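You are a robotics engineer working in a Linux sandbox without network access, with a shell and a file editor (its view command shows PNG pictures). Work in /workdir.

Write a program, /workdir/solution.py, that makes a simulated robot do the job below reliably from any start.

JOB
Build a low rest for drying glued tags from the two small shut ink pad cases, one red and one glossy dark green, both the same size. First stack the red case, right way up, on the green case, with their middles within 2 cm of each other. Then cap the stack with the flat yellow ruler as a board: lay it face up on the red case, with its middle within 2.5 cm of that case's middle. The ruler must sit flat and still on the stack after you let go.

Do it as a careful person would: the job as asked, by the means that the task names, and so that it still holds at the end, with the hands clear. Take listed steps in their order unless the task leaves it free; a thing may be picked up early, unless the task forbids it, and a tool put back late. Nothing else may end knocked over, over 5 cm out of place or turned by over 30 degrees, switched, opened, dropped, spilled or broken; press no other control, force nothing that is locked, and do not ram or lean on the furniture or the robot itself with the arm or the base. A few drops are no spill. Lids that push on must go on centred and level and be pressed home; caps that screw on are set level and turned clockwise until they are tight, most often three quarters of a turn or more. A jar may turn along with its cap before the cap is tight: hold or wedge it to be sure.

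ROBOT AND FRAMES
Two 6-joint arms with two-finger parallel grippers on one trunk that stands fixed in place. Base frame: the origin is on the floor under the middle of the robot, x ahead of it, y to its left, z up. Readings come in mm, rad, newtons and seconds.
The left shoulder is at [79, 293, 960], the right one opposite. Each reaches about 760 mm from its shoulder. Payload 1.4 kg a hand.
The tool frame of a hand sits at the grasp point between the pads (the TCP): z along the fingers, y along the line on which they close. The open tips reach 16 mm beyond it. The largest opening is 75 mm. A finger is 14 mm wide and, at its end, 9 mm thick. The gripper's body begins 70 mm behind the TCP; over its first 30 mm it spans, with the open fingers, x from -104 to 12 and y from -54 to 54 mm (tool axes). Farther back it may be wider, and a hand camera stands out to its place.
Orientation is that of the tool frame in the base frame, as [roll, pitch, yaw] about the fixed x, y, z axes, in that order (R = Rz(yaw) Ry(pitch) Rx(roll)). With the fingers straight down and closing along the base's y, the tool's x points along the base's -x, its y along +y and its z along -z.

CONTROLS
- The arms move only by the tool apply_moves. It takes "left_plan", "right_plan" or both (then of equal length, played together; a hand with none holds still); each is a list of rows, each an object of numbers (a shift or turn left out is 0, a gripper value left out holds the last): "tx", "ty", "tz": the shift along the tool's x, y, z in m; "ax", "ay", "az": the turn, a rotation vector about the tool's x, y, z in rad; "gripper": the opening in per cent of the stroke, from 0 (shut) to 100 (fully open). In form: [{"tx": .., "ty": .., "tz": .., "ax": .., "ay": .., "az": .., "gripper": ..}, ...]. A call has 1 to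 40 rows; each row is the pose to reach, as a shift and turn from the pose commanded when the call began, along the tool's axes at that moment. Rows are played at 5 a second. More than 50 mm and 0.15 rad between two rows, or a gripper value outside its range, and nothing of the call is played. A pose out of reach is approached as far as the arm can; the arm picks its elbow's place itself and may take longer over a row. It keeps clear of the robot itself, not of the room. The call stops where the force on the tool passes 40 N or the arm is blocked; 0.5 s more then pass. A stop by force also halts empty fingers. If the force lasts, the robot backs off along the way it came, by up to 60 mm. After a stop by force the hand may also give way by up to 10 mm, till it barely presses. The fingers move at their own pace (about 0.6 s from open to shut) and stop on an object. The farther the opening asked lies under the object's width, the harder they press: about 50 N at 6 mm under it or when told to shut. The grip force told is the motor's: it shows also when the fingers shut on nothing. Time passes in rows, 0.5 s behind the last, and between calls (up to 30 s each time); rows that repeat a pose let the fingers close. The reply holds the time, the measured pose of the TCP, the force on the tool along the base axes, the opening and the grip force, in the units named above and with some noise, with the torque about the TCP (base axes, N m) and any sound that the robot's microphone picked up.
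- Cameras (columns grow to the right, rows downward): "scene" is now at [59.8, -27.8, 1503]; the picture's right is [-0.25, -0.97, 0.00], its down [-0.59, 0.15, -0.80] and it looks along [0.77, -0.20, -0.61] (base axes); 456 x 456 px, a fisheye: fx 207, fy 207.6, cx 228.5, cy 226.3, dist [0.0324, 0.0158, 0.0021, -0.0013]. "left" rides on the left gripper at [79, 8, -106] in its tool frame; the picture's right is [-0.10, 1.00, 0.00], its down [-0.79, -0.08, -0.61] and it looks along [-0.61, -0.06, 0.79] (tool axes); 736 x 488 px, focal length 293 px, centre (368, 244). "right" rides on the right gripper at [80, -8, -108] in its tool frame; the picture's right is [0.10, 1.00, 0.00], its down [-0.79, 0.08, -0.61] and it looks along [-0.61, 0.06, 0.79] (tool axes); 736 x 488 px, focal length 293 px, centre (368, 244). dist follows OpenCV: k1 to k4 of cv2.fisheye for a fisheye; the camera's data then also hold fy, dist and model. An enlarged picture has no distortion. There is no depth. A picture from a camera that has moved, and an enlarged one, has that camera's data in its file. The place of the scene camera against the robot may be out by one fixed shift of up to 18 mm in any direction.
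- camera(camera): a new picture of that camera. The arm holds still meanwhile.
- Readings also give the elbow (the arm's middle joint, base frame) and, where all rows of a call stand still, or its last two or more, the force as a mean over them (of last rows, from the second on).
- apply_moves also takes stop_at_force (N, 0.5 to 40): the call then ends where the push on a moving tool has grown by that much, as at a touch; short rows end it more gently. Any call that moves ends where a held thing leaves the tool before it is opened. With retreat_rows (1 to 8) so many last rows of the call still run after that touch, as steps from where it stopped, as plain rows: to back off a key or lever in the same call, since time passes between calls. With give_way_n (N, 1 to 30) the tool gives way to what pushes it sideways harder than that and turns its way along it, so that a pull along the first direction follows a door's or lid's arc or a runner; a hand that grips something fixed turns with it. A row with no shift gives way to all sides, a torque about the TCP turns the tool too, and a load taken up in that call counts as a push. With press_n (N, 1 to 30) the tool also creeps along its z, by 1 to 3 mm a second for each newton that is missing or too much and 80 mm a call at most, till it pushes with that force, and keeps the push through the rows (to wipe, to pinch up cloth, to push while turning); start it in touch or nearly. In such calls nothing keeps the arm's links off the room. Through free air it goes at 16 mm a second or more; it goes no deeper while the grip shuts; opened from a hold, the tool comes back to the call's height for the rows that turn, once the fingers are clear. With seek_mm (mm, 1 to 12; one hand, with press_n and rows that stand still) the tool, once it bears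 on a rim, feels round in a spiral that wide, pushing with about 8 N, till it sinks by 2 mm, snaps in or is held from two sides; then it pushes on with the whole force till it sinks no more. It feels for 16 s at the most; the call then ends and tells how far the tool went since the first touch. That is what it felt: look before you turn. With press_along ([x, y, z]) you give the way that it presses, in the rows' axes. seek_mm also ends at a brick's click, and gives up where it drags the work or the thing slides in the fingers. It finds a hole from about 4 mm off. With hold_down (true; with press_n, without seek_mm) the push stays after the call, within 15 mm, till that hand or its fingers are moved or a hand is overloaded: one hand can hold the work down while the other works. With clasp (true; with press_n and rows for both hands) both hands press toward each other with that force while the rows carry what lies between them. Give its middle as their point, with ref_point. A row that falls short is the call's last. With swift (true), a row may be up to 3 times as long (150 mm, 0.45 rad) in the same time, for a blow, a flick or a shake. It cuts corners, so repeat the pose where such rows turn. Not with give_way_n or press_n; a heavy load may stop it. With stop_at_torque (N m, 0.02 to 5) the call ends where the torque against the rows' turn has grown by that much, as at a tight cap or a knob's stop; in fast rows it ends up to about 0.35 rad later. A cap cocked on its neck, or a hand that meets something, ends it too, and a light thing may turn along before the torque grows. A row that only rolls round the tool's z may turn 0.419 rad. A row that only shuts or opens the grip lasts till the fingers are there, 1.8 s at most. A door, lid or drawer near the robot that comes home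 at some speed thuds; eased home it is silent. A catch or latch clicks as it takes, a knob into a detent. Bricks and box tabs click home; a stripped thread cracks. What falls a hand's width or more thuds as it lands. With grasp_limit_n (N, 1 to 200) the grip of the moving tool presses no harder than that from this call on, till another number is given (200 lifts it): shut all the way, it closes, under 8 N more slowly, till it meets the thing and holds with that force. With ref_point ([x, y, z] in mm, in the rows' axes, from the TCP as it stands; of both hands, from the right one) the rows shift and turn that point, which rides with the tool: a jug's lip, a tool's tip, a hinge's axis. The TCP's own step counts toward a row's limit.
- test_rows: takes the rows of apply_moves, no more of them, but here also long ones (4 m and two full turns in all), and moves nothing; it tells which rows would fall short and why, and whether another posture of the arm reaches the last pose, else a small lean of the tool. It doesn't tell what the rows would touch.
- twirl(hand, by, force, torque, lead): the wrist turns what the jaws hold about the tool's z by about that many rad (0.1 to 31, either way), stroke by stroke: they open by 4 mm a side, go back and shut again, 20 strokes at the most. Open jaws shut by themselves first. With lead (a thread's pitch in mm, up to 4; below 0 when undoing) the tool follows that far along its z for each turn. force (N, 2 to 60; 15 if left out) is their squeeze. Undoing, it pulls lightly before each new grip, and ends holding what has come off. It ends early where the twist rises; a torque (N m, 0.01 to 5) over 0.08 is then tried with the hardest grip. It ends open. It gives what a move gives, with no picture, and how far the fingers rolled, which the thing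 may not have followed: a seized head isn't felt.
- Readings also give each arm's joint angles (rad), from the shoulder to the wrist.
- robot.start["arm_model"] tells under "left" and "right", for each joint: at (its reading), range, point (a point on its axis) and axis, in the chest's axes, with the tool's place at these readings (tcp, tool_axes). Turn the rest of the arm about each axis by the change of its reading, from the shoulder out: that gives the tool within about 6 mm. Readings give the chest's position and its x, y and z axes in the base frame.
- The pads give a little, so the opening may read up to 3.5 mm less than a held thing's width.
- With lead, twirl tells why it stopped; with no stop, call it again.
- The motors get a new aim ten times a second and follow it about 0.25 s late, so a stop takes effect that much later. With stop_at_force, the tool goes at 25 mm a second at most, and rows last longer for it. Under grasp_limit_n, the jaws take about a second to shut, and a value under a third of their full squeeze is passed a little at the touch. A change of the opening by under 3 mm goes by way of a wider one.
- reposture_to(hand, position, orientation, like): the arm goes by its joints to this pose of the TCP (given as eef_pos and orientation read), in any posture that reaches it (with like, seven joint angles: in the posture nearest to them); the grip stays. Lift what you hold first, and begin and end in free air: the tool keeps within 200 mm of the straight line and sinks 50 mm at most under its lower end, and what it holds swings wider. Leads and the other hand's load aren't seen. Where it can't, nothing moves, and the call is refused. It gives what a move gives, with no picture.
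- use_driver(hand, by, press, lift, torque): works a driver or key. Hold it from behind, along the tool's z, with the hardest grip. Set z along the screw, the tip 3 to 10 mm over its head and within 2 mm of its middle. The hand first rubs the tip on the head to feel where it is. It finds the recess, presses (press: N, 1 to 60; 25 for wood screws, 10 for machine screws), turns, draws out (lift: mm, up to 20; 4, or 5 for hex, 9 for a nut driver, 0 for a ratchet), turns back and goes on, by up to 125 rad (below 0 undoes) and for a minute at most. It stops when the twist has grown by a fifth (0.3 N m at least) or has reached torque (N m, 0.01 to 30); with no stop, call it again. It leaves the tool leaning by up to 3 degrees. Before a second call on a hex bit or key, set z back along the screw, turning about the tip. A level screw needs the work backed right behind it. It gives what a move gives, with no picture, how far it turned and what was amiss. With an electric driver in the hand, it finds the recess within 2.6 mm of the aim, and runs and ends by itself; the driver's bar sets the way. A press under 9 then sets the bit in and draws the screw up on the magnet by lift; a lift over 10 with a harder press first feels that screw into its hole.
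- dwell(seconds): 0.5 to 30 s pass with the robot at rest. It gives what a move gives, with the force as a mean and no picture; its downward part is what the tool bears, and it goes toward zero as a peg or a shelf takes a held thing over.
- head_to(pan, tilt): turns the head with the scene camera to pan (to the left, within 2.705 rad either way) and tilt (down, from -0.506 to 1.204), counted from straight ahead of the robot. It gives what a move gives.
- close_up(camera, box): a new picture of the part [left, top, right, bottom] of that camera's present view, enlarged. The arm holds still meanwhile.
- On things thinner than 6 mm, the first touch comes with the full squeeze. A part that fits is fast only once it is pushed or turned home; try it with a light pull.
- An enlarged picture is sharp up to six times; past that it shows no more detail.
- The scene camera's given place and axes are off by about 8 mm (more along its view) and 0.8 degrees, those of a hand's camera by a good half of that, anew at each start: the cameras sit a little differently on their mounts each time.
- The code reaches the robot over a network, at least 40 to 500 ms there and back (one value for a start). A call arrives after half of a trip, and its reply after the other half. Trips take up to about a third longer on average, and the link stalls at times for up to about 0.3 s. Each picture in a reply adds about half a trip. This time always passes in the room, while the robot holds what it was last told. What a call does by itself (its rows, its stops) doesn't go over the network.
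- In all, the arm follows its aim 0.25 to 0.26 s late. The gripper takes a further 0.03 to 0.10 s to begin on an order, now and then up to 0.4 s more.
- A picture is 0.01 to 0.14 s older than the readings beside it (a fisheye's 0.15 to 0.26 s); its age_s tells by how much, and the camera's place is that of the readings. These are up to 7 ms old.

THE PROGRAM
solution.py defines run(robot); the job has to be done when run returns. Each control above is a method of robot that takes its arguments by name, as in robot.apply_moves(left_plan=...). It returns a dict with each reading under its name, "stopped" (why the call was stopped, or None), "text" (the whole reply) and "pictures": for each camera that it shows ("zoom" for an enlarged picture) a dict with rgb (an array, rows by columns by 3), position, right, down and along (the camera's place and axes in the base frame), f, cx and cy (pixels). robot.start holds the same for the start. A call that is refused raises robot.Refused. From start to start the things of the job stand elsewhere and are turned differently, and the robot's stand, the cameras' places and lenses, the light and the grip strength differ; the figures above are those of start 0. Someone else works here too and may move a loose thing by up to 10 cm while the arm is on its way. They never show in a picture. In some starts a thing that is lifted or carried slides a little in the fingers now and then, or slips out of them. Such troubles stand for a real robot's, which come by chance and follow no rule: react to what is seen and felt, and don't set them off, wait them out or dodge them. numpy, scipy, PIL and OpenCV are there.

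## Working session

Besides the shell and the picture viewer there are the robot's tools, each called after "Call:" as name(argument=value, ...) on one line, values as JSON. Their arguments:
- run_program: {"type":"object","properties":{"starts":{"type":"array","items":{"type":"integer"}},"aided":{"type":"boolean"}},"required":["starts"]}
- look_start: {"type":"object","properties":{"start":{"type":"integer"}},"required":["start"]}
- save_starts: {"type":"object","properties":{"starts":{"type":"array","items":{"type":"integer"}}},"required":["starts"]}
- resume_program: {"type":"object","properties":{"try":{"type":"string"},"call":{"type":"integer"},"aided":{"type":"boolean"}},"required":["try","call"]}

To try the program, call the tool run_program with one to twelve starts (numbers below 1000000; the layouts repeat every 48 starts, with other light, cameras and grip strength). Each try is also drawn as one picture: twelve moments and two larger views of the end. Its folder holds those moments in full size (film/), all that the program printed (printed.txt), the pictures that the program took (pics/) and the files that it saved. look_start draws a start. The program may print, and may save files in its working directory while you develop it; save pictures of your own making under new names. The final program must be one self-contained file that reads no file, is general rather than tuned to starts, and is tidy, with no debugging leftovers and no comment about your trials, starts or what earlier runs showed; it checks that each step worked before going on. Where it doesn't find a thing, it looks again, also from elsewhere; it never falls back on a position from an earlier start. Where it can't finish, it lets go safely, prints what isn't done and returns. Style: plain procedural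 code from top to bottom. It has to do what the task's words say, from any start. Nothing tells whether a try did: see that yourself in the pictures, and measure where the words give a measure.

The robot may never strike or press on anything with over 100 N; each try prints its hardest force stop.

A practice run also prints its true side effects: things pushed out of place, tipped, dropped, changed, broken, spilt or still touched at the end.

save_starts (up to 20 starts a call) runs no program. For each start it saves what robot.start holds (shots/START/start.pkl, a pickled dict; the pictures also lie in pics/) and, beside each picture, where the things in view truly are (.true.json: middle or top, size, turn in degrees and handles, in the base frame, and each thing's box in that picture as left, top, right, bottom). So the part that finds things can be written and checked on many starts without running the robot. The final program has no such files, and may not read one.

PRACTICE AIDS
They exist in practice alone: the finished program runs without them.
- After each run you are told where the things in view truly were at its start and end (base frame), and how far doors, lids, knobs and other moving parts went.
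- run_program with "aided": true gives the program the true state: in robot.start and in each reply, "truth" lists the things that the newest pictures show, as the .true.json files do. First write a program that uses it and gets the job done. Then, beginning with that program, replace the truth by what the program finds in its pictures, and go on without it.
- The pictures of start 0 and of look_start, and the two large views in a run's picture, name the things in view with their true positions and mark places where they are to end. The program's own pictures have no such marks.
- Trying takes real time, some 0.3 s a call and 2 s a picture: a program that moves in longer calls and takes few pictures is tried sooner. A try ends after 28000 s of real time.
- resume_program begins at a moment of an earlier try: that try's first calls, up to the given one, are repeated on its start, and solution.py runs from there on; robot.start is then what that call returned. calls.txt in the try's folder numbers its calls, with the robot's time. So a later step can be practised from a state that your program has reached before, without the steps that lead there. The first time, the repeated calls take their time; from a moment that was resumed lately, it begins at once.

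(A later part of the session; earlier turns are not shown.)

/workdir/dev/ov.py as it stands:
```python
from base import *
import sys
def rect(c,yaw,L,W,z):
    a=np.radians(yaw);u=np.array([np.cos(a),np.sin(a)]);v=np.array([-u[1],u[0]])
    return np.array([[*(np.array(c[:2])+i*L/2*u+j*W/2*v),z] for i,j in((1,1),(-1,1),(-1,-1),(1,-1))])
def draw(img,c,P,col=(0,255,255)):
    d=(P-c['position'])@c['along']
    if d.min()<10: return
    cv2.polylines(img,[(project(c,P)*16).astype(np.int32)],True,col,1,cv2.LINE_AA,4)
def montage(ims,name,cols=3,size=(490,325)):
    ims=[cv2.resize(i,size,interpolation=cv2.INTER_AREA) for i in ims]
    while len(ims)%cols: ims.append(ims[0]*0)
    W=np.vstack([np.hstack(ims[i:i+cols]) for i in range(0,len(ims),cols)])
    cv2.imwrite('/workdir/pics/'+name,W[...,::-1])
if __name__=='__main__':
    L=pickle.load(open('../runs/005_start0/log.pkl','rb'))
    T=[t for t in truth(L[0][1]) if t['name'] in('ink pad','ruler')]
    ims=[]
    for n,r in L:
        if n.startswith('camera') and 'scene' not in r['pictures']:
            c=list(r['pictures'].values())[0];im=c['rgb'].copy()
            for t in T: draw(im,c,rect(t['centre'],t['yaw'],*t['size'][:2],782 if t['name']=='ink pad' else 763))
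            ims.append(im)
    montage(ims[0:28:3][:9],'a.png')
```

```bash
cd /workdir/dev; cat p5_job.py
```

```text
# ---------------------------------------------------------------- the job

def holding():
    """Tells whether the held thing is still in the fingers."""
    held = state.held
    if held and abs(state.reply[held.side + "_gripper_width"] - SIZE[held.name][1] + 1) > 5:
        note('LOST', state.reply[held.side + "_gripper_width"])
        state.held = None
    return state.held is not None


def look_at(side, name, near, lowest):
    """Bring the hand's camera to a view of a thing from above the tool pose near, and locate it."""
    opening = None if state.held else OPENING.get(name, STROKE) if state.calibrated[side] else STROKE
    for extra, margin in ((0, 20 if state.sighted[side] else 60), (50, 70)):
        if not move(side, viewpoint(side, name, near, lowest + extra, margin), opening=opening):
            return False
        view = hand_view(side)
        if holding():
            check_hold(view)
        if locate(view, name):
            return True
    return False


def sight(side, name):
    """First look with an arm: steep and from high up, because its readings may still be far out."""
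    place = state.things[name][:3, 3]
    out = place - SHOULDER[side]
    near = hand_pose(*place, np.arctan2(out[1], out[0]), np.interp(np.linalg.norm(out[:2]), [450, 700], [0.1, 0.5]))
    state.sighted[side] = look_at(side, name, near, 140)
    return state.sighted[side]


def reach_for(plan, name):
    """Bring the open fingers down round a thing, watching that it stays put; tells whether they are there."""
    side, before = plan.side, state.things[name]
    up = before[:3, 2]

    def grasp(height=0.0):
        return pose(height * up) @ state.things[name] @ plan.grip

    def unmoved():
        return locate(hand_view(side), name, [state.things[name]]) and alike(before, state.things[name], 14, 6 * DEG)

    if not (move(side, raised(grasp(30), 30), grasp(30), step=20.0, opening=OPENING[name]) and unmoved()):
        return False
    on_table = before[2, 3] < TABLE + 1
    if not move(side, grasp(14), step=10.0):
        return False
    borne = lower(side, grasp(), -up, 0.0 if name == "red" else 8.0 if on_table else 4.0)
    there = unmoved()
    if there and name == "ruler":  # its ends are out of the hand's sight
        view = close_view(name, state.things[name])
        there = not runs_on(view, camera_pose(view, state.error["scene"]), state.things[name], view.clear, 14)
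    left = miss(side, grasp())[0]
    note('down', borne, there, left, grasp()[:3, :3].T @ left)
    return there and abs(left @ grasp()[:3, 1]) < 8 and -left @ up < 5 and (borne or name == "red" or not on_table)


def grip(side, name):
    """Shut the fingers on a thing and lift it; tells whether it came along."""
    origin = state.things.pop(name)
    T = np.linalg.inv(hand(side)) @ origin
    T = turn_about(T[:3, 3], np.cross(T[:3, 1], [0, np.sign(T[1, 1]), 0])) @ T  # the pads square and centre it
    T[1, 3] = 0
    state.held = SimpleNamespace(side=side, name=name, origin=origin, T=T, taken=T)
    state.grips += 1
    set_opening(side, 0, rows=7)
    note('width', state.reply[side + "_gripper_width"])
    if holding():
        check_hold(hand_view(side))
        state.held.taken = state.held.T
        rise(side, LIFT[name])
    if holding():
        check_hold(hand_view(side))
        return True
    set_opening(side, OPENING[name])
    rise(side, 55)
    return False


def take(side, name, support):
    """Pick a thing up in the way that best suits laying it on the support; tells whether it is held."""
    if not state.sighted[side] and not sight(side, name):
        return False
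    for _ in range(4):
        plan = choose(name, support, [side])
        expected = state.things[name] @ plan.grip
        if plan.cost == np.inf or not look_at(side, name, expected, 70):
            return False
        plan = choose(name, support, [side])
        note('plan', describe(plan))
        if plan.cost == np.inf:
            return False
        if alike(expected, state.things[name] @ plan.grip, 25, 15 * DEG):
            if reach_for(plan, name):
                return grip(side, name)
            rise(side, 55)
    return False


def plan_carry(support):
    """Where the held thing goes next: to its support or a spot on the table, and failing these straight down.

    A case that has sunk in the fingers can swing open and hang by its lid, so it is laid down for a new grip.
    """
    held = state.held
    loose = held.name == "red" and held.sunk > 6 and state.grips < 5
    if loose: note('NOTE loose', held.sunk)
    plan = choose(held.name, None if loose else support, [held.side])
    if plan.cost == np.inf:
        plan = choose(held.name, None, [held.side])
    if plan.cost == np.inf:
        plan.goal, plan.grip = resting(held.name, hand(held.side) @ held.T), np.linalg.inv(held.taken)
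    note('plan', describe(plan))
    return plan


def set_down(plan, support):
    """Lower the held thing onto its goal, watching that the support stays put; tells whether it is there."""
    side, name = plan.side, state.held.name

    def tool(height):
        return raised(plan.goal, height) @ plan.grip

    above = np.clip(-miss(side, tool(0))[0][2], 35, LIFT[name])
    if not (move(side, tool(above), tool(18), step=20.0) and holding()):
        return False
    view = hand_view(side)
    if check_hold(view):
        measured = np.linalg.inv(state.held.T)
        if hand_cost(side, name, (plan.goal @ measured)[None], crowded=not plan.final) < np.inf:
            plan.grip = measured
    if plan.final:
        before = state.things[support]
        locate(view, support)
        if not alike(before, state.things[support], 25, 10 * DEG):
            return False
        plan.goal = pose(state.things[support][:3, 3] - before[:3, 3]) @ plan.goal
    if plan.final and name == "ruler":  # only the head sees how far along it is held
        held = state.held
        T, sign = hand(side) @ held.T, -np.sign(held.T[0, 0])
        view = close_view(name, T)
        slid = pose((sign * far_end(view, camera_pose(view, state.error["scene"]), T, sign), 0, 0))
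        held.T, held.taken, plan.grip = held.T @ slid, held.taken @ slid, np.linalg.inv(slid) @ plan.grip
    borne = lower(side, tool(0), -UP, 8.0 if name == "red" else 0.0)
    left = miss(side, tool(0))[0]
    note('down', borne, left)
    return not plan.final or name == "ruler" or borne and left[2] > -10


def let_go():
    """Open the fingers, draw the hand back and see where the thing lies."""
    side, name = state.held.side, state.held.name
    relax(side)
    check_hold(hand_view(side))
    state.things[name], state.held = resting(name, hand(side) @ state.held.T), None
    set_opening(side, SIZE[name][1] + 6, rows=3)
    set_opening(side, OPENING[name], rows=4)
    rise(side, 60)
    locate(hand_view(side), name)


def put(support):
    """Carry the held thing to its support and let go of it; if that can't be done, lay it on the table."""
    side = state.held.side
    for target in (support, support, support, None, None):
        plan = plan_carry(target)
        if plan.final:
            found = look_at(side, support, plan.goal @ plan.grip, 45 if support == "green" else 35)
            if not holding():
                return
            ready = found and (support == "green" or state.things[support][2, 3] > TABLE + 10)
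            plan = plan_carry(support if ready else None)
        if set_down(plan, support):
            break
        if holding():
            rise(side, 30)
        if not holding():
            return
    if holding():
        let_go()


def turn_over():
    """Turn the held ruler over by passing it to the other hand; it stays held if that can't be done."""
    giver, taker = state.held.side, OTHER[state.held.side]
    plan = handover()
    note('NOTE handover', plan.cost, plan.give[:3, 3], plan.takes[0][:3, 3])
    if plan.cost == np.inf or not (move(giver, raised(plan.give, 35), plan.give, step=20.0) and holding()):
        return
    takes = [pose(-miss(giver, plan.give)[0]) @ plan.takes[0]] + plan.takes[1:]
    before = takes[0] @ pose((0, 0, -70))
    if not (move(taker, raised(before, 80), before, opening=OPENING["ruler"]) and move(taker, takes[0], step=12.0)):
        park(taker)
        return
    push_aim(taker, *miss(taker, takes[0]))
    set_opening(taker, 0, rows=7)
    set_opening(giver, OPENING["ruler"])
    state.held = None
    move(giver, hand(giver) @ pose((0, 0, -70)), step=15.0)
    park(giver)
    move(taker, *takes[1:], step=20.0)
    set_opening(taker, 25)
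    move(taker, hand(taker) @ pose((0, 0, -70)), step=10.0)


def unseen():
    return [name for name in SIZE if name not in state.seen]


def survey():
    """Find all things: with the head camera, and what that doesn't show with those of the hands."""
    state.seen = set()
    for side in SHOULDER:
        park(side)
    for pan in (0.0, -0.5, 0.5):
        if unseen():
            turn_head(pan, 0.95)
            view = head_view([560 * np.cos(pan), 560 * np.sin(pan), TABLE], 85)
            for name in 2 * list(SIZE)[::-1]:
                if name in unseen() and name in state.things:
                    locate(close_view(name, state.things[name]), name)
                if name in unseen():
                    find_anywhere(view, name)
    for side, sign in (("right", -1), ("left", 1)):
        for x, y, tilt in ((480, 130, 0.2), (340, 130, 0.0), (400, 480, 0.1)):
            if unseen():
                move(side, hand_pose(x, sign * y, TABLE + 190, np.arctan2(sign * (y - 300), x), tilt), opening=STROKE)
                view = hand_view(side)
                for name in unseen():
                    if not (name in state.things and locate(view, name)):
                        find_anywhere(view, name)
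        park(side)
    if unseen() == ["green"] and "green" in state.things and lies_on("red", "green", 30):
        state.seen.add("green")  # it is hidden under the red case


def lies_on(name, support, within):
    T, base = state.things[name], state.things[support]
    return is_level(T) and abs(T[2, 3] - base[2, 3] - SIZE[support][2]) < 3 and gap_between(T, base) < within


def next_step():
    """The thing to move next and its support, or None when the job is done."""
    if not lies_on("red", "green", 16):
        return ("ruler", None) if state.things["ruler"][2, 3] > TABLE + 1 else ("red", "green")
    if not state.face_up:
        return "ruler", None
    return None if lies_on("ruler", "red", 18) else ("ruler", "red")


def build():
    """Look and carry in turn until the rest stands; gives what is amiss, or None."""
    for turn in range(ROUNDS + 1):
        survey()
        note('SURVEY', unseen(), 'gaps', [round(float(gap_between(state.things[a], state.things[b])), 1) for a, b in (('red', 'green'), ('ruler', 'red')) if len(state.things) == 3])
        if unseen():
            return "could not find " + " and ".join(TITLE[name] for name in unseen())
        step = next_step()
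        if step is None:
            return None
        name, support = step
        state.middle = np.mean([T[1, 3] for T in state.things.values()]) / 2  # between the things and straight ahead
        state.wide = head_view([560, state.middle, TABLE], 85)
        plan = choose(name, support, SHOULDER)
        if plan.cost == np.inf:  # an arm's reach is known well only once it has looked for itself
            for side in SHOULDER:
                sight(side, name)
                park(side)
            plan = choose(name, support, SHOULDER)
        note('plan', describe(plan))
        if plan.cost == np.inf or turn == ROUNDS:
            return f"could not lay {TITLE[name]} on {TITLE.get(support, 'the table')}"
        turning = name == "ruler" and not state.face_up
        if turning:
            sight(OTHER[plan.side], name)
            park(OTHER[plan.side])
        if take(plan.side, name, support) and turning:
            turn_over()
        if holding():
            put(support)


def run(robot):
    begin(robot)
    try:
        trouble = build()
    except robot.Refused as refusal:
        trouble = f"a call was refused ({refusal})"
        if holding():
            put(None)
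    if trouble is None:
        print("The red case lies on the green one, and the ruler on top.")
    elif {"red", "green"} <= set(state.things) and lies_on("red", "green", 16):
        print(f"The cases are stacked, but the ruler is not in place on them: {trouble}.")
    else:
        print(f"The cases are not stacked and the ruler is not in place: {trouble}.")
```

```bash
cd /workdir/dev; cat p4_plan.py; cat p3_motion.py
```

```text
# ---------------------------------------------------------------- planning

def grips(name):
    """Ways to hold a thing across its width, as tool poses in its frame, and a cost for each."""
    flip, back, tilt = grid([0, np.pi], np.linspace(-0.6, 1.4, 11) * GRIP_RANGE[name],
                            DEG * np.array([-20, -10, 0, 10, 20, 28, 35, 40, 44, 47, 50]))
    height = TIP_CLEARANCE[name] + TIP_REACH * np.cos(tilt) + TIP_HALF_WIDTH * np.abs(np.sin(tilt))
    poses = flat_pose(0, 0, 0, flip) @ hand_pose(TIP_REACH * -np.sin(tilt) - back, 0, height, 0, tilt)
    return poses, (back / GRIP_RANGE[name]) ** 2 + (tilt / (50 * DEG)) ** 4 + np.maximum(-tilt, 0)


def penalty(margin, scale):
    return np.where(margin > 2, 4 * np.exp(-np.maximum(margin, 0) / scale), np.inf)


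def distance_to(name, T, points):
    length, width, height = SIZE[name]
    local = carry_points(np.linalg.inv(T), points) - height / 2 * UP
    return np.linalg.norm(np.maximum(np.abs(local) - np.array([length, width, height]) / 2, 0), axis=-1)


def room(side, tools):
    """How far these tool poses are from the arm's limits, and the camera behind the hand from the robot's plate."""
    return np.minimum(joint_room(side, tools), tools[..., 0, :] @ state.mount[side][:, 3] - PLATE[:, 0].max() - 16)


def hand_cost(side, name, tools, crowded=True):
    """Cost of having the hand at these poses: by its reach and, if crowded, by its nearness to other things."""
    cost = penalty(room(side, tools), 10.0)
    if crowded:
        fingers = [np.c_[finger_points(FINGER_BALLS[:, :3], OPENING[name], sign), FINGER_BALLS[:, 3]]
                   for sign in (-1, 1)]
        balls, reached = np.vstack([BODY_BALLS] + fingers), np.isfinite(cost)
        points = carry_points(tools[reached], balls[:, :3])
        cost[reached] += penalty((points[..., 2] - TABLE - balls[:, 3])[:, :len(BODY_BALLS)].min(-1) + 2, 2.0)
        for other, T in state.things.items():
            if other != name:
                underneath = name in state.things and state.things[name][2, 3] > T[2, 3] + SIZE[other][2] / 3
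                clearance = (distance_to(other, T, points) - balls[:, 3]).min(-1)
                cost[reached] += penalty(clearance + 2 + 6 * underneath, 5.0)
    return cost


def approaches(side, name, tools):
    """For each of these grips, the tool pose with which to come down on the thing where it lies, and its cost.

    Where the wrist can't stand square to a case it comes a little askew, and the pads turn the case as they shut.
    """
    skews = DEG * np.array([0, -6, 6, -10, 10, -14, 14, -18, 18] if name == "red" else [0])[:, None]
    skewed = flat_pose(0, 0, 0, skews) @ tools
    skewed[..., 3] = tools[..., 3]
    overlap = SIZE[name][0] / 2 + 10 - np.abs(tools[:, 0, 3]) - SIZE[name][1] / 2 * np.tan(np.abs(skews))
    costs = hand_cost(side, name, state.things[name] @ skewed)
    costs += np.where(skews == 0, 0, 3 + (skews / (9 * DEG)) ** 2 + penalty(overlap - 8, 5.0))
    return skewed[costs.argmin(0), np.arange(len(tools))], costs.min(0)


def goals_on(side, support):
    """Poses for a thing on top of the support, and their costs: it may stop a little short of the middle."""
    T = state.things[support]
    short, yaw = grid([0, 4, 8, 12], np.arange(0, np.pi, 5 * DEG))
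    towards = SHOULDER[side] - T[:3, 3]
    x, y = T[:2, 3, None] + short * towards[:2, None] / np.linalg.norm(towards[:2])
    yaw = np.r_[yaw, yaw + np.pi] + heading(T)
    return flat_pose(np.tile(x, 2), np.tile(y, 2), T[2, 3] + SIZE[support][2], yaw), np.tile(short / 6, 2) ** 2


def footprints(name, poses):
    """Points of the table under a thing at these poses and a little round it."""
    length, width, _ = SIZE[name]
    points = carry_points(poses, top_points(name) * [1 + 40 / length, 1 + 70 / width, 0])
    points[..., 2] = TABLE
    return points


def clutter_at(points):
    """Share of each set of points that was not bare table when the head camera last looked."""
    view = state.wide
    return 1 - sample(view.bare, project(view, camera_pose(view, state.error["scene"]), points)).mean(1)


def from_edge(poses):
    """How far the table under these poses is from its edge, past which the head camera saw a wide stretch of floor."""
    view, points = state.wide, poses[:, :3, 3] * [1, 1, 0] + TABLE * UP
    eye = camera_pose(view, state.error["scene"])
    floor = cv2.morphologyEx(np.uint8(1 - view.bare), cv2.MORPH_OPEN, np.ones((51, 51), np.uint8))
    pixels = sample(cv2.distanceTransform(1 - floor, cv2.DIST_L2, 5), project(view, eye, points)[None])[0]
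    return pixels * np.linalg.norm(points - eye[:3, 3], axis=1) / view.f


def free_spots(name):
    """Poses in which to lay a thing on the table, and their costs."""
    x, y, yaw = grid(np.arange(380, 621, 40), np.arange(-160, 201, 40), np.arange(0, 2 * np.pi, 15 * DEG))
    spots = flat_pose(x, y + state.middle, TABLE, yaw)
    costs = 20 * clutter_at(footprints(name, spots))
    if state.held and state.held.origin[2, 3] < TABLE + 1:
        spots, costs = np.r_[spots, [state.held.origin]], np.r_[costs, 0]
    points = footprints(name, spots)
    for other, T in state.things.items():
        if other != name:
            costs = costs + penalty(distance_to(other, T, points).min(1), 5.0)
    best = np.argsort(costs)[:800]
    return spots[best], costs[best]


def choose(name, support, sides):
    """The cheapest next carry of a thing: straight to its support, or to a spot on the table for a new grip.

    With no support the thing is only laid aside.
    """
    tools, grip_costs = grips(name)
    now = hand(state.held.side) @ state.held.T if state.held else state.things[name]

    def cheapest(side, goals, goal_costs, final):
        if state.held:
            options = holds = np.linalg.inv([state.held.T, state.held.taken])
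            costs = np.array([0, 6])
        else:
            options, costs = approaches(side, name, tools)
            holds, costs = tools, costs + grip_costs
        swing = np.abs(wrap(heading(goals) - heading(now)))
        ending = hand_cost(side, name, goals[:, None] @ holds, crowded=not final)
        total = costs + (goal_costs + 0.2 * swing)[:, None] + ending
        goal, grip = np.unravel_index(total.argmin(), total.shape)
        return SimpleNamespace(side=side, grip=options[grip], goal=goals[goal], final=final, cost=total.min())

    def onward(side, spots):
        goals, goal_costs = goals_on(side, support)
        ending = (goal_costs[:, None] + hand_cost(side, name, goals[:, None] @ tools, crowded=False)).min(0)
        return (grip_costs + ending + hand_cost(side, name, spots[:, None] @ tools)).min(1)

    plans = [cheapest(side, *goals_on(side, support), True) for side in sides if support]
    if all(plan.cost > DETOUR_COST for plan in plans):
        spots, costs = free_spots(name)
        if support:
            costs = costs + DETOUR_COST + np.minimum(*(onward(side, spots) for side in SHOULDER))
        elif state.held:
            costs = costs + gap_between(spots, now) / 30
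        plans += [cheapest(side, spots, costs, False) for side in sides]
    return min(plans, key=lambda plan: plan.cost)


def handover():
    """The cheapest way to turn the held ruler over: tilt it, and let the other hand pinch it and tilt it on."""
    giver, taker = state.held.side, OTHER[state.held.side]
    spots, spot_costs = free_spots("ruler")
    giving, plans = np.linalg.inv(state.held.T), []
    for sign, along, lean, flip in zip(*grid([-1, 1], giving[0, 3] + [-95, 95], [-0.4, 0, 0.4], [0, np.pi])):
        pinch = pose((along, 5 * sign, 0), (sign * np.pi / 2, 0, 0))
        taking = pinch @ pose(rotvec=(0, lean, 0)) @ pose(rotvec=flip * UP)
        rulers = [spots @ pose(height * UP, (sign * roll * DEG, 0, 0))
                  for height, roll in ((50, 45), (55, 90), (30, 130))]
        give, takes = rulers[0] @ giving, [ruler @ taking for ruler in rulers]
        apart = (wrist_axes(giver, give)[0] - wrist_axes(taker, takes[0])[0])[:, 1] * np.sign(SHOULDER[giver][1])
        costs = (spot_costs + abs(lean) + penalty(145 - abs(along), 20.0) + penalty(apart - 130, 30.0)
                 + hand_cost(giver, "ruler", give) + sum(hand_cost(taker, "ruler", tools) for tools in takes))
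        best = costs.argmin()
        plans.append(SimpleNamespace(give=give[best], takes=[tools[best] for tools in takes], cost=costs[best]))
    return min(plans, key=lambda plan: plan.cost)


def viewpoint(side, name, near, lowest, margin):
    """A tool pose at least lowest above near, and close to it, from which the hand's camera sees the thing well.

    If it can be, margin pixels round the thing are in sight too.
    """
    ahead, aside, up = grid(np.arange(-180, 61, 20), np.arange(-150, 151, 25), lowest + np.arange(0, 91, 30))
    shifts = np.c_[ahead, aside, up] @ flat_pose(0, 0, 0, heading(near))[:3, :3].T
    poses = flat_pose(*shifts.T, 0) @ near
    lens, eye = state.lens[side], state.mount[side]
    clear = past_gripper(lens, state.reply[side + "_gripper_width"] if state.held else OPENING.get(name, STROKE))
    if state.held:
        clear = cover(lens, eye, [carry_points(state.held.T, corners(state.held.name))], clear)
    clear = cv2.blur(clear, (2 * margin + 1,) * 2, borderType=cv2.BORDER_CONSTANT)
    seen_as = np.linalg.inv(poses) @ state.things[name]
    shown = sum(sample(clear, project(lens, eye, carry_points(seen_as, points))).mean(1)
                for points in (corners(name), top_points(name))) / 2
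    cost = np.linalg.norm(shifts, axis=1) / 100 - 8 * shown + np.minimum(penalty(room(side, poses), 5.0), 50)
    if state.held:
        carried = poses @ state.held.T
        cost += 2 * clutter_at(footprints(state.held.name, carried)) + 6 * np.exp(-from_edge(carried) / 50)
    return poses[cost.argmin()]

# ---------------------------------------------------------------- moving

def hand(side):
    """Best estimate of the tool's true pose."""
    return true_pose(side, tool_reading(side, state.reply), state.error[side])


def path(side, start, goal, step):
    """Poses from start to goal; the hand swings round the way that the wrist can follow."""
    arm = [np.arctan2(*(T[1::-1, 3] - SHOULDER[side][1::-1])) for T in (start, goal)]
    swing = wrap(heading(goal) - arm[1]) - wrap(heading(start) - arm[0]) + arm[1] - arm[0]
    lean = rotvec_of(np.linalg.inv(start) @ pose(rotvec=-swing * UP) @ goal)
    shift = goal[:3, 3] - start[:3, 3]
    count = 1 + int(max(np.linalg.norm(shift) / step, (abs(swing) + np.linalg.norm(lean)) / (step / 300)))
    return [pose(t * shift) @ turn_about(start[:3, 3], t * swing * UP) @ start @ pose(rotvec=t * lean)
            for t in np.arange(1, count + 1) / count]


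def within_reach(side, aim):
    """The commanded pose, shifted toward the shoulder or away from it if the arm would else fall short of it."""
    options = flat_pose(*np.outer(wrist_axes(side, aim)[1], sorted(range(-60, 60), key=abs)), 0) @ aim
    return options[np.argmax(joint_room(side, options, as_read=True) > 0.3)]


def play(side, aims, opening=None):
    """Command the arm through these poses, given as it reads them; tells whether it ran to the end."""
    for first in range(0, len(aims), 20):
        rows, back = [], np.linalg.inv(state.aim[side])
        for aim in aims[first:first + 20]:
            step = back @ aim
            values = np.r_[step[:3, 3] / 1000, rotvec_of(step)].tolist()
            rows.append(dict(zip(("tx", "ty", "tz", "ax", "ay", "az"), values)))
            if opening is not None:
                rows[-1]["gripper"] = float(np.clip(100 * opening / STROKE, 0, 100))
        try:
            state.reply = state.robot.apply_moves(**{side + "_plan": rows})
        except state.robot.Refused as refusal:
            print(f"A move was refused: {refusal}")
            return False
        if state.reply["stopped"] or "out of reach" in state.reply["text"]:
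            note('AIM RESET', joint_room(side, aim, as_read=True), "out of reach" in state.reply["text"])
            state.aim[side] = tool_reading(side, state.reply)
            return False
        state.aim[side] = aim
    return True


def move(side, *goals, step=35.0, opening=None):
    """Move the tool through these true poses, unless the last is out of reach; tells whether it got there."""
    aims = [state.aim[side]]
    for goal in goals:
        for aim in path(side, aims[-1], within_reach(side, read_pose(side, goal)), step):
            aims += path(side, aims[-1], within_reach(side, aim), 44.0)
    return joint_room(side, aims[-1], as_read=True) > -15 and play(side, aims[1:] + aims[-1:], opening)


def miss(side, goal):
    """Shift and turn, in base axes, that the tool still has to make."""
    now = hand(side)
    return goal[:3, 3] - now[:3, 3], rotvec_of(goal @ np.linalg.inv(now))


def push_aim(side, shift, turn=(0, 0, 0), step=12.0):
    """Shift and turn the commanded pose from where it is."""
    aim = state.aim[side]
    aims = path(side, aim, within_reach(side, pose(shift) @ turn_about(aim[:3, 3], turn) @ aim), step)
    return play(side, aims + aims[-1:])


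def lower(side, goal, way, beyond):
    """Ease the tool along way to goal and up to beyond farther, but only until something bears it.

    Tells whether it was borne. That shows in the force or, where the arm is soft, in the aim running
    ahead of the tool by more than joint friction explains.
    """
    free_lag, free_force = 5.0, state.reply[side + "_contact_force"] @ way
    for _ in range(30):
        shift, turn = miss(side, goal)
        left = shift @ way + beyond
        if left < 1.2:
            return False
        before = tool_reading(side, state.reply)[:3, 3]
        if not push_aim(side, 0.6 * (shift - (shift @ way) * way) + np.clip(left / 2, 1.5, 3) * way, 0.6 * turn):
            return True
        now = tool_reading(side, state.reply)[:3, 3]
        lag = (state.aim[side][:3, 3] - now) @ way
        note('  lower', miss(side, goal)[0], 'lag', lag, goal[:3, :3].T @ miss(side, goal)[1] / DEG, state.reply[side + '_contact_force'])
        if free_force - state.reply[side + "_contact_force"] @ way > 10:
            push_aim(side, -2.5 * way)
            return True
        if (now - before) @ way > 1.0:
            free_lag = max(lag, 3.0)
        elif lag > free_lag + (6.0 if shift @ way < 6 else 10.0):
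            return True
    return False


def unload(side, angle):
    """Turn the aim up about the shoulder, whose friction holds the arm back most."""
    pitch_axis = wrist_axes(side, state.aim[side])[2]
    return play(side, [turn_about(SHOULDER[side], -angle * pitch_axis) @ state.aim[side]] * 2)


def relax(side):
    """Take the aim back to the height at which the tool is, so that it stops pressing."""
    now = tool_reading(side, state.reply)[:3, 3]
    return unload(side, (now[2] - state.aim[side][2, 3]) / np.linalg.norm((now - SHOULDER[side])[:2]))


def rise(side, height, way=UP):
    """Draw the tool back gently from where it is; tells whether that went through."""
    start = hand(side)
    if not (relax(side) and unload(side, 0.018) and push_aim(side, 14 * way, step=5.0)):
        return False
    shift, turn = miss(side, pose(height * way) @ start)
    note('  rise', miss(side, start)[0], start[:3, :3].T @ turn / DEG)
    return push_aim(side, shift, turn, step=12.0)


def set_opening(side, opening, rows=5):
    play(side, [state.aim[side]] * rows, opening)
    return state.reply[side + "_gripper_width"]


def hand_pose(x, y, z, yaw, tilt):
    """Tool poses whose fingers close level and lean from straight down by tilt, pointing toward yaw."""
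    tilt = np.asarray(tilt, float)
    lean = np.zeros(tilt.shape + (4, 4))
    lean[..., 0, 0] = lean[..., 2, 2] = -np.cos(tilt)
    lean[..., 0, 2], lean[..., 2, 0] = np.sin(tilt), -np.sin(tilt)
    lean[..., 1, 1] = lean[..., 3, 3] = 1
    return flat_pose(x, y, z, yaw) @ lean


def park(side):
    """Take the hand up and to its side, out of the head camera's view of the table."""
    now, sign = hand(side), np.sign(SHOULDER[side][1])
    rest = hand_pose(235, sign * 570, TABLE + 230, sign * 0.8, 0.1)
    clear = now @ pose((0, 0, -max(TABLE + 130 - now[2, 3], 0) / max(-now[2, 2], 0.7)))
    if np.linalg.norm(rest[:3, 3] - now[:3, 3]) > 25:
        move(side, clear, rest, step=40.0, opening=None if state.held and state.held.side == side else STROKE)


# ---------------------------------------------------------------- looking

def hand_view(side):
    view = make_view(side, state.robot.camera(camera=side)["pictures"][side])
    if not state.calibrated[side] and state.reply[side + "_gripper_width"] > STROKE - 5:
        state.calibrated[side] = calibrate_mount(view)
        view.clear = past_gripper(view, state.reply[side + "_gripper_width"])
    away = np.linalg.inv(state.last_view[side]) @ view.read
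    change = min(0.1 + np.linalg.norm(away[:3, 3]) / 300 + np.linalg.norm(rotvec_of(away)), 1.0)
    state.covariance[side] = state.covariance[side] + change * np.diag(ARM_DRIFT ** 2)
    state.last_view[side] = view.read
    return view


def head_view(point, half):
    """An enlarged picture of the head camera round a point; half is half its width in the camera's pixels."""
    picture = state.head_picture
    x, y, z = (np.linalg.inv(lens_pose(picture)) @ np.r_[point, 1])[:3]
    angle = np.arctan2(np.hypot(x, y), z)
    angle *= np.polyval([*picture.get("dist", [])[::-1], 1], angle ** 2)
    pixel = [picture["cx"], picture["cy"]] + picture["f"] * angle * np.array([x, y]) / max(np.hypot(x, y), 1e-6)
    pixel = np.clip(pixel, half, np.array(picture["rgb"].shape[1::-1]) - half)
    box = [int(value) for value in (*(pixel - half), *(pixel + half))]
    state.covariance["scene"] = state.covariance["scene"] + np.diag((0.1 * HEAD_SPREAD) ** 2)
    return make_view("scene", state.robot.close_up(camera="scene", box=box)["pictures"]["zoom"])


def turn_head(pan, tilt):
    state.reply = state.robot.head_to(pan=pan, tilt=tilt)
    state.head_picture = state.robot.camera(camera="scene")["pictures"]["scene"]


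def close_view(name, T):
    return head_view(T[:3, 3], 48 if name == "ruler" else 38)


def find_anywhere(view, name):
    """Seek a thing in the whole of a view; the head camera checks each likely place close up."""
    eye = camera_pose(view, state.error[view.camera])
    found = [T for score, T in search(view, eye, name, view.clear) if score > 0.3]
    for _ in range(3):
        if found:
            here = [T for T in found if gap_between(T, found[0]) < 60]
            found = [T for T in found if gap_between(T, here[0]) >= 60]
            if locate(close_view(name, here[0]) if view.camera == "scene" else view, name, here[:4]):
                return True
    return False


def begin(robot):
    start = robot.start
    state.robot, state.reply, state.things, state.seen, state.held = robot, start, {}, set(), None
    state.face_up, state.grips = True, 0
    state.aim = {side: tool_reading(side, start) for side in SHOULDER}
    state.last_view = dict(state.aim)
    state.given_mount = {side: np.linalg.inv(state.aim[side]) @ lens_pose(start["pictures"][side]) for side in SHOULDER}
    state.mount = dict(state.given_mount)
    state.lens = {side: SimpleNamespace(camera=side, f=picture["f"], shape=picture["rgb"].shape[:2],
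                                        centre=np.array([picture["cx"], picture["cy"]]))
                  for side, picture in start["pictures"].items()}
    state.sighted = {side: False for side in SHOULDER}
    state.calibrated = {side: False for side in SHOULDER}
    state.error = {"scene": np.zeros(6), "left": np.zeros(7), "right": np.zeros(7)}
    state.covariance = {key: np.diag((HEAD_SPREAD if key == "scene" else ARM_SPREAD) ** 2) for key in state.error}
```

```bash
cd /workdir/dev; cat p1_geometry.py; python look.py 033_start269 84 held
```

```text
"""Stack the red ink pad case on the green one, then cap the stack with the ruler.

The program works in rounds. The head camera finds the three things, the next carry is chosen from
how they lie, and a hand makes it under its own camera. It ends when a survey shows the rest standing.

Lengths are in mm and angles in rad. A pose is a 4 x 4 matrix in the base frame. A thing's
frame lies in the middle of its underside, with x along its length.
"""
from types import SimpleNamespace

import cv2
import numpy as np
from scipy.optimize import linprog
from scipy.spatial.transform import Rotation

DEG = np.pi / 180
UP = np.array([0.0, 0.0, 1.0])

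# The workplace.
TABLE = 760.0
SIZE = {"green": (78.0, 56.0, 20.0), "red": (78.0, 56.0, 20.0), "ruler": (312.0, 34.0, 3.0)}
TITLE = {"green": "the green case", "red": "the red case", "ruler": "the ruler"}
BELOW = {"green": (), "red": ("green",), "ruler": ("green", "red")}  # what a thing can lie on
LID_RIM = 11.0  # height at which a case's dark base ends and its coloured lid begins

# The robot.
SHOULDER = {"left": np.array([60.0, 300.0, 960.0]), "right": np.array([60.0, -300.0, 960.0])}
OTHER = {"left": "right", "right": "left"}
SHOULDER_OUT, UPPER_ARM, FOREARM, ELBOW_BEND, WRIST_LINK = 20.0, 264.0, 252.3, 0.2403, 74.0
WRIST_IN_TOOL = np.array([-44.0, 0.0, -166.4])
PLATE = np.array([[x, y, 855] for x in (-150, 172) for y in (-400, 400)], float)  # what the arms stand on
STROKE = 75.0
# Finger geometry in tool axes, with y counted outward from the pad.
FINGER_EDGES = np.array([  # two ends of a visible edge, and the way into the finger
    [[6.1, 0.2, 12.1], [-2.1, 0.0, 11.4], [0, 1, 0]],
    [[-6.6, -0.1, 8.3], [-25.4, 0.5, -13.0], [0, 1, 0]],
    [[7.5, 3.2, 9.5], [7.5, 7.3, -13.1], [0, -1, 0]],
    [[7.7, 8.3, -17.4], [7.7, 14.8, -32.9], [0, -1, 0]]])
FINGER_HULL = np.array([[7, 0, 12], [-3, 0, 12], [7, 3, 11], [8, 8, -15], [8, 31, -70],
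                        [8, 0, -70], [-25, 0, -13], [-66, 0, -70]], float)
BODY_HULL = np.array([[x, y, z] for x in (-104, -18) for y in (-54, 54) for z in (-68, -100)], float)

TIP_REACH, TIP_HALF_WIDTH = 14.0, 6.0
# Balls (x, y, z, radius) that fill a finger, and the gripper's body with its camera.
FINGER_BALLS = np.array([[3, 4, 11, 4], [-3, 4, 11, 4], [2, 6, -8, 6], [-15, 6, -10, 6],
                         [-2, 10, -35, 10], [-33, 10, -35, 10]])
BODY_BALLS = np.array([[x, y, -84, 18] for x in (-88, -46, -4) for y in (-38, 0, 38)]
                      + [[80, y, -107, 16] for y in (-8, 8)])

# How things are taken.
OPENING = {"red": STROKE, "ruler": 50.0}
GRIP_RANGE = {"red": 22.0, "ruler": 60.0}  # how far from its middle a thing is still well held
TIP_CLEARANCE = {"red": 3.0, "ruler": 0.0}  # height of the fingertips over the thing's underside
LIFT = {"red": 40.0, "ruler": 70.0}
DETOUR_COST = 3.0
ROUNDS = 16

# Expected errors: of the head camera's axes and place; of an arm's joint offsets and place, and their drift.
HEAD_SPREAD = np.array([0.7 * DEG, 0.7 * DEG, 0.7 * DEG, 10.0, 10.0, 14.0])
ARM_SPREAD = np.array([1.0 * DEG, 3.5 * DEG, 3.0 * DEG, 4.5 * DEG, 20.0, 20.0, 10.0])
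ARM_DRIFT = np.array([0.2 * DEG, 0.5 * DEG, 0.5 * DEG, 0.5 * DEG, 2.5, 2.5, 2.5])

state = SimpleNamespace()


# ---------------------------------------------------------------- geometry

def pose(position=(0, 0, 0), rotvec=(0, 0, 0)):
    T = np.eye(4)
    T[:3, :3] = cv2.Rodrigues(np.array(rotvec, float))[0]
    T[:3, 3] = position
    return T


def flat_pose(x, y, z, yaw):
    """Level pose or, from arrays, a whole array of them."""
    x, y, z, yaw = np.broadcast_arrays(x, y, z, yaw)
    T = np.zeros(x.shape + (4, 4))
    T[..., 0, 0] = T[..., 1, 1] = np.cos(yaw)
    T[..., 1, 0], T[..., 0, 1] = np.sin(yaw), -np.sin(yaw)
    T[..., 2, 2] = T[..., 3, 3] = 1
    T[..., 0, 3], T[..., 1, 3], T[..., 2, 3] = x, y, z
    return T


def turn_about(point, rotvec):
    return pose(point, rotvec) @ pose(-point)


def raised(T, height):
    return pose(height * UP) @ T


def carry_points(T, points):
    return points @ np.swapaxes(T[..., :3, :3], -1, -2) + T[..., None, :3, 3]


def rotvec_of(T):
    return Rotation.from_matrix(T[:3, :3]).as_rotvec()


def heading(T):
    """Direction on the table that is square to the pose's y axis."""
    return np.arctan2(-T[..., 0, 1], T[..., 1, 1])


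def wrap(angle, period=2 * np.pi):
    return (angle + period / 2) % period - period / 2


def corners(name):
    length, width, height = SIZE[name]
    return np.array([[i * length / 2, j * width / 2, k * height] for i in (-1, 1) for j in (-1, 1) for k in (0, 1)])


def grid(*axes):
    return [values.ravel() for values in np.meshgrid(*axes)]


def gap_between(A, B):
    """Level distance between the origins of two poses."""
    return np.linalg.norm(A[..., :2, 3] - B[..., :2, 3], axis=-1)


def alike(A, B, distance, angle):
    return gap_between(A, B) < distance and np.linalg.norm(rotvec_of(np.linalg.inv(A) @ B)) < angle


def is_level(T):
    return T[2, 2] > np.cos(0.3 * DEG)


def resting(name, T):
    """The pose in which a thing lies at the place and heading of T: on the table, on another, or leaning on it."""
    length, width, _ = SIZE[name]
    level = flat_pose(*T[:2, 3], TABLE, heading(T))
    x, y = grid(np.linspace(-length / 2, length / 2, int(length / 4)), np.linspace(-width / 2, width / 2, 9))
    points, floor = carry_points(level, np.c_[x, y, 0 * x]), np.zeros(len(x))
    for other in set(BELOW[name]) & set(state.things):
        local = carry_points(np.linalg.inv(state.things[other]), points)
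        over = (np.abs(local[:, :2]) < np.array(SIZE[other][:2]) / 2 - 3).all(1)
        floor = np.maximum(floor, over * (SIZE[other][2] - local[:, 2]))
    if not floor.any():
        return level
    rise, roll, height = linprog([0, 0, 1], -np.c_[x, y, np.ones(len(x))], -floor, bounds=(None, None)).x
    return level @ pose(height * UP, [np.arctan(roll), -np.arctan(rise), 0])


# ---------------------------------------------------------------- arm model

def wrist_axes(side, T):
    """Wrist centre, outward direction of the arm, and the wrist's pitch and yaw axes."""
    centre = T[..., :3, :3] @ WRIST_IN_TOOL + T[..., :3, 3]
    out = (centre - SHOULDER[side]) * [1, 1, 0]
    out /= np.linalg.norm(out, axis=-1, keepdims=True)
    pitch_axis = np.cross(UP, out)
    yaw_axis = np.cross(pitch_axis, T[..., :3, 2])
    return centre, out, pitch_axis, yaw_axis / np.linalg.norm(yaw_axis, axis=-1, keepdims=True)


def bend(side, T, angles):
    """The tool's pose after turning the shoulder's yaw and the three wrist joints by these angles."""
    centre, _, pitch_axis, yaw_axis = wrist_axes(side, T)
    hinge = centre - WRIST_LINK * np.cross(yaw_axis, pitch_axis)
    return (turn_about(SHOULDER[side], angles[0] * UP) @ turn_about(hinge, angles[1] * pitch_axis)
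            @ turn_about(centre, angles[2] * yaw_axis) @ turn_about(centre, angles[3] * T[:3, 2]) @ T)


def true_pose(side, read, error):
    """Where the tool is when it reads so; error holds four joint offsets and a shift."""
    return pose(error[4:]) @ bend(side, read, error[:4])


def read_pose(side, true):
    error = state.error[side]
    return bend(side, pose(-error[4:]) @ true, -error[:4])


def joint_room(side, T, as_read=False):
    """How far these tool poses are from the arm's limits, in mm of reach; a degree counts as 1.5 mm."""
    error = 0 * state.error[side] if as_read else state.error[side]
    centre, out, pitch_axis, yaw_axis = wrist_axes(side, pose(-error[4:]) @ T)
    x_axis, z_axis = T[..., :3, 0], T[..., :3, 2]
    pitch = np.arctan2((z_axis * out).sum(-1), z_axis[..., 2]) % (2 * np.pi)
    yaw = np.arcsin(np.clip((z_axis * pitch_axis).sum(-1), -1, 1))
    roll = np.arctan2((np.cross(yaw_axis, x_axis) * z_axis).sum(-1), (yaw_axis * x_axis).sum(-1))
    arm = centre - SHOULDER[side]
    ahead = (arm * out).sum(-1) - SHOULDER_OUT - WRIST_LINK * np.sin(pitch)
    above = arm[..., 2] - WRIST_LINK * np.cos(pitch)
    span = np.hypot(ahead, above)
    elbow = np.arccos(np.clip((span ** 2 - UPPER_ARM ** 2 - FOREARM ** 2) / (2 * UPPER_ARM * FOREARM), -1, 1))
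    lift = np.arctan2(ahead, above) - np.arctan2(FOREARM * np.sin(elbow), UPPER_ARM + FOREARM * np.cos(elbow))
    angles = np.minimum.reduce([1.536 - abs(pitch - lift - elbow - ELBOW_BEND - error[1]),
                                1.35 - abs(yaw + error[2]), 2.059 - abs(roll - error[3])])
    return np.minimum.reduce([UPPER_ARM + FOREARM - span, ahead - 120, 1.5 * angles / DEG])

fit [] [ 0. -0.  0.]
   red [ 0.3  0.  16.1] 180.0 4 7 like 0.59 merit 0.00 0 col[0.2 1. ] dar[-0.8 -0.6] top[-0.5  0.2] top[ 0.7 -3.1] top[6.9 1.3] dar[ 0.1 -0.4] dar[-0.2 -0.5]
fit [] [ 0. -0.  0.]
   red [ 0.4  0.  16.4] 180.0 4 7 like 0.59 merit 0.00 0 col[0.4 1. ] dar[-0.7 -0.6] top[ 6.1 -0.6] top[ 1.3 -4.2] top[6.5 1.1] dar[ 0.1 -0.5] dar[-0.2 -0.5]
held False
```

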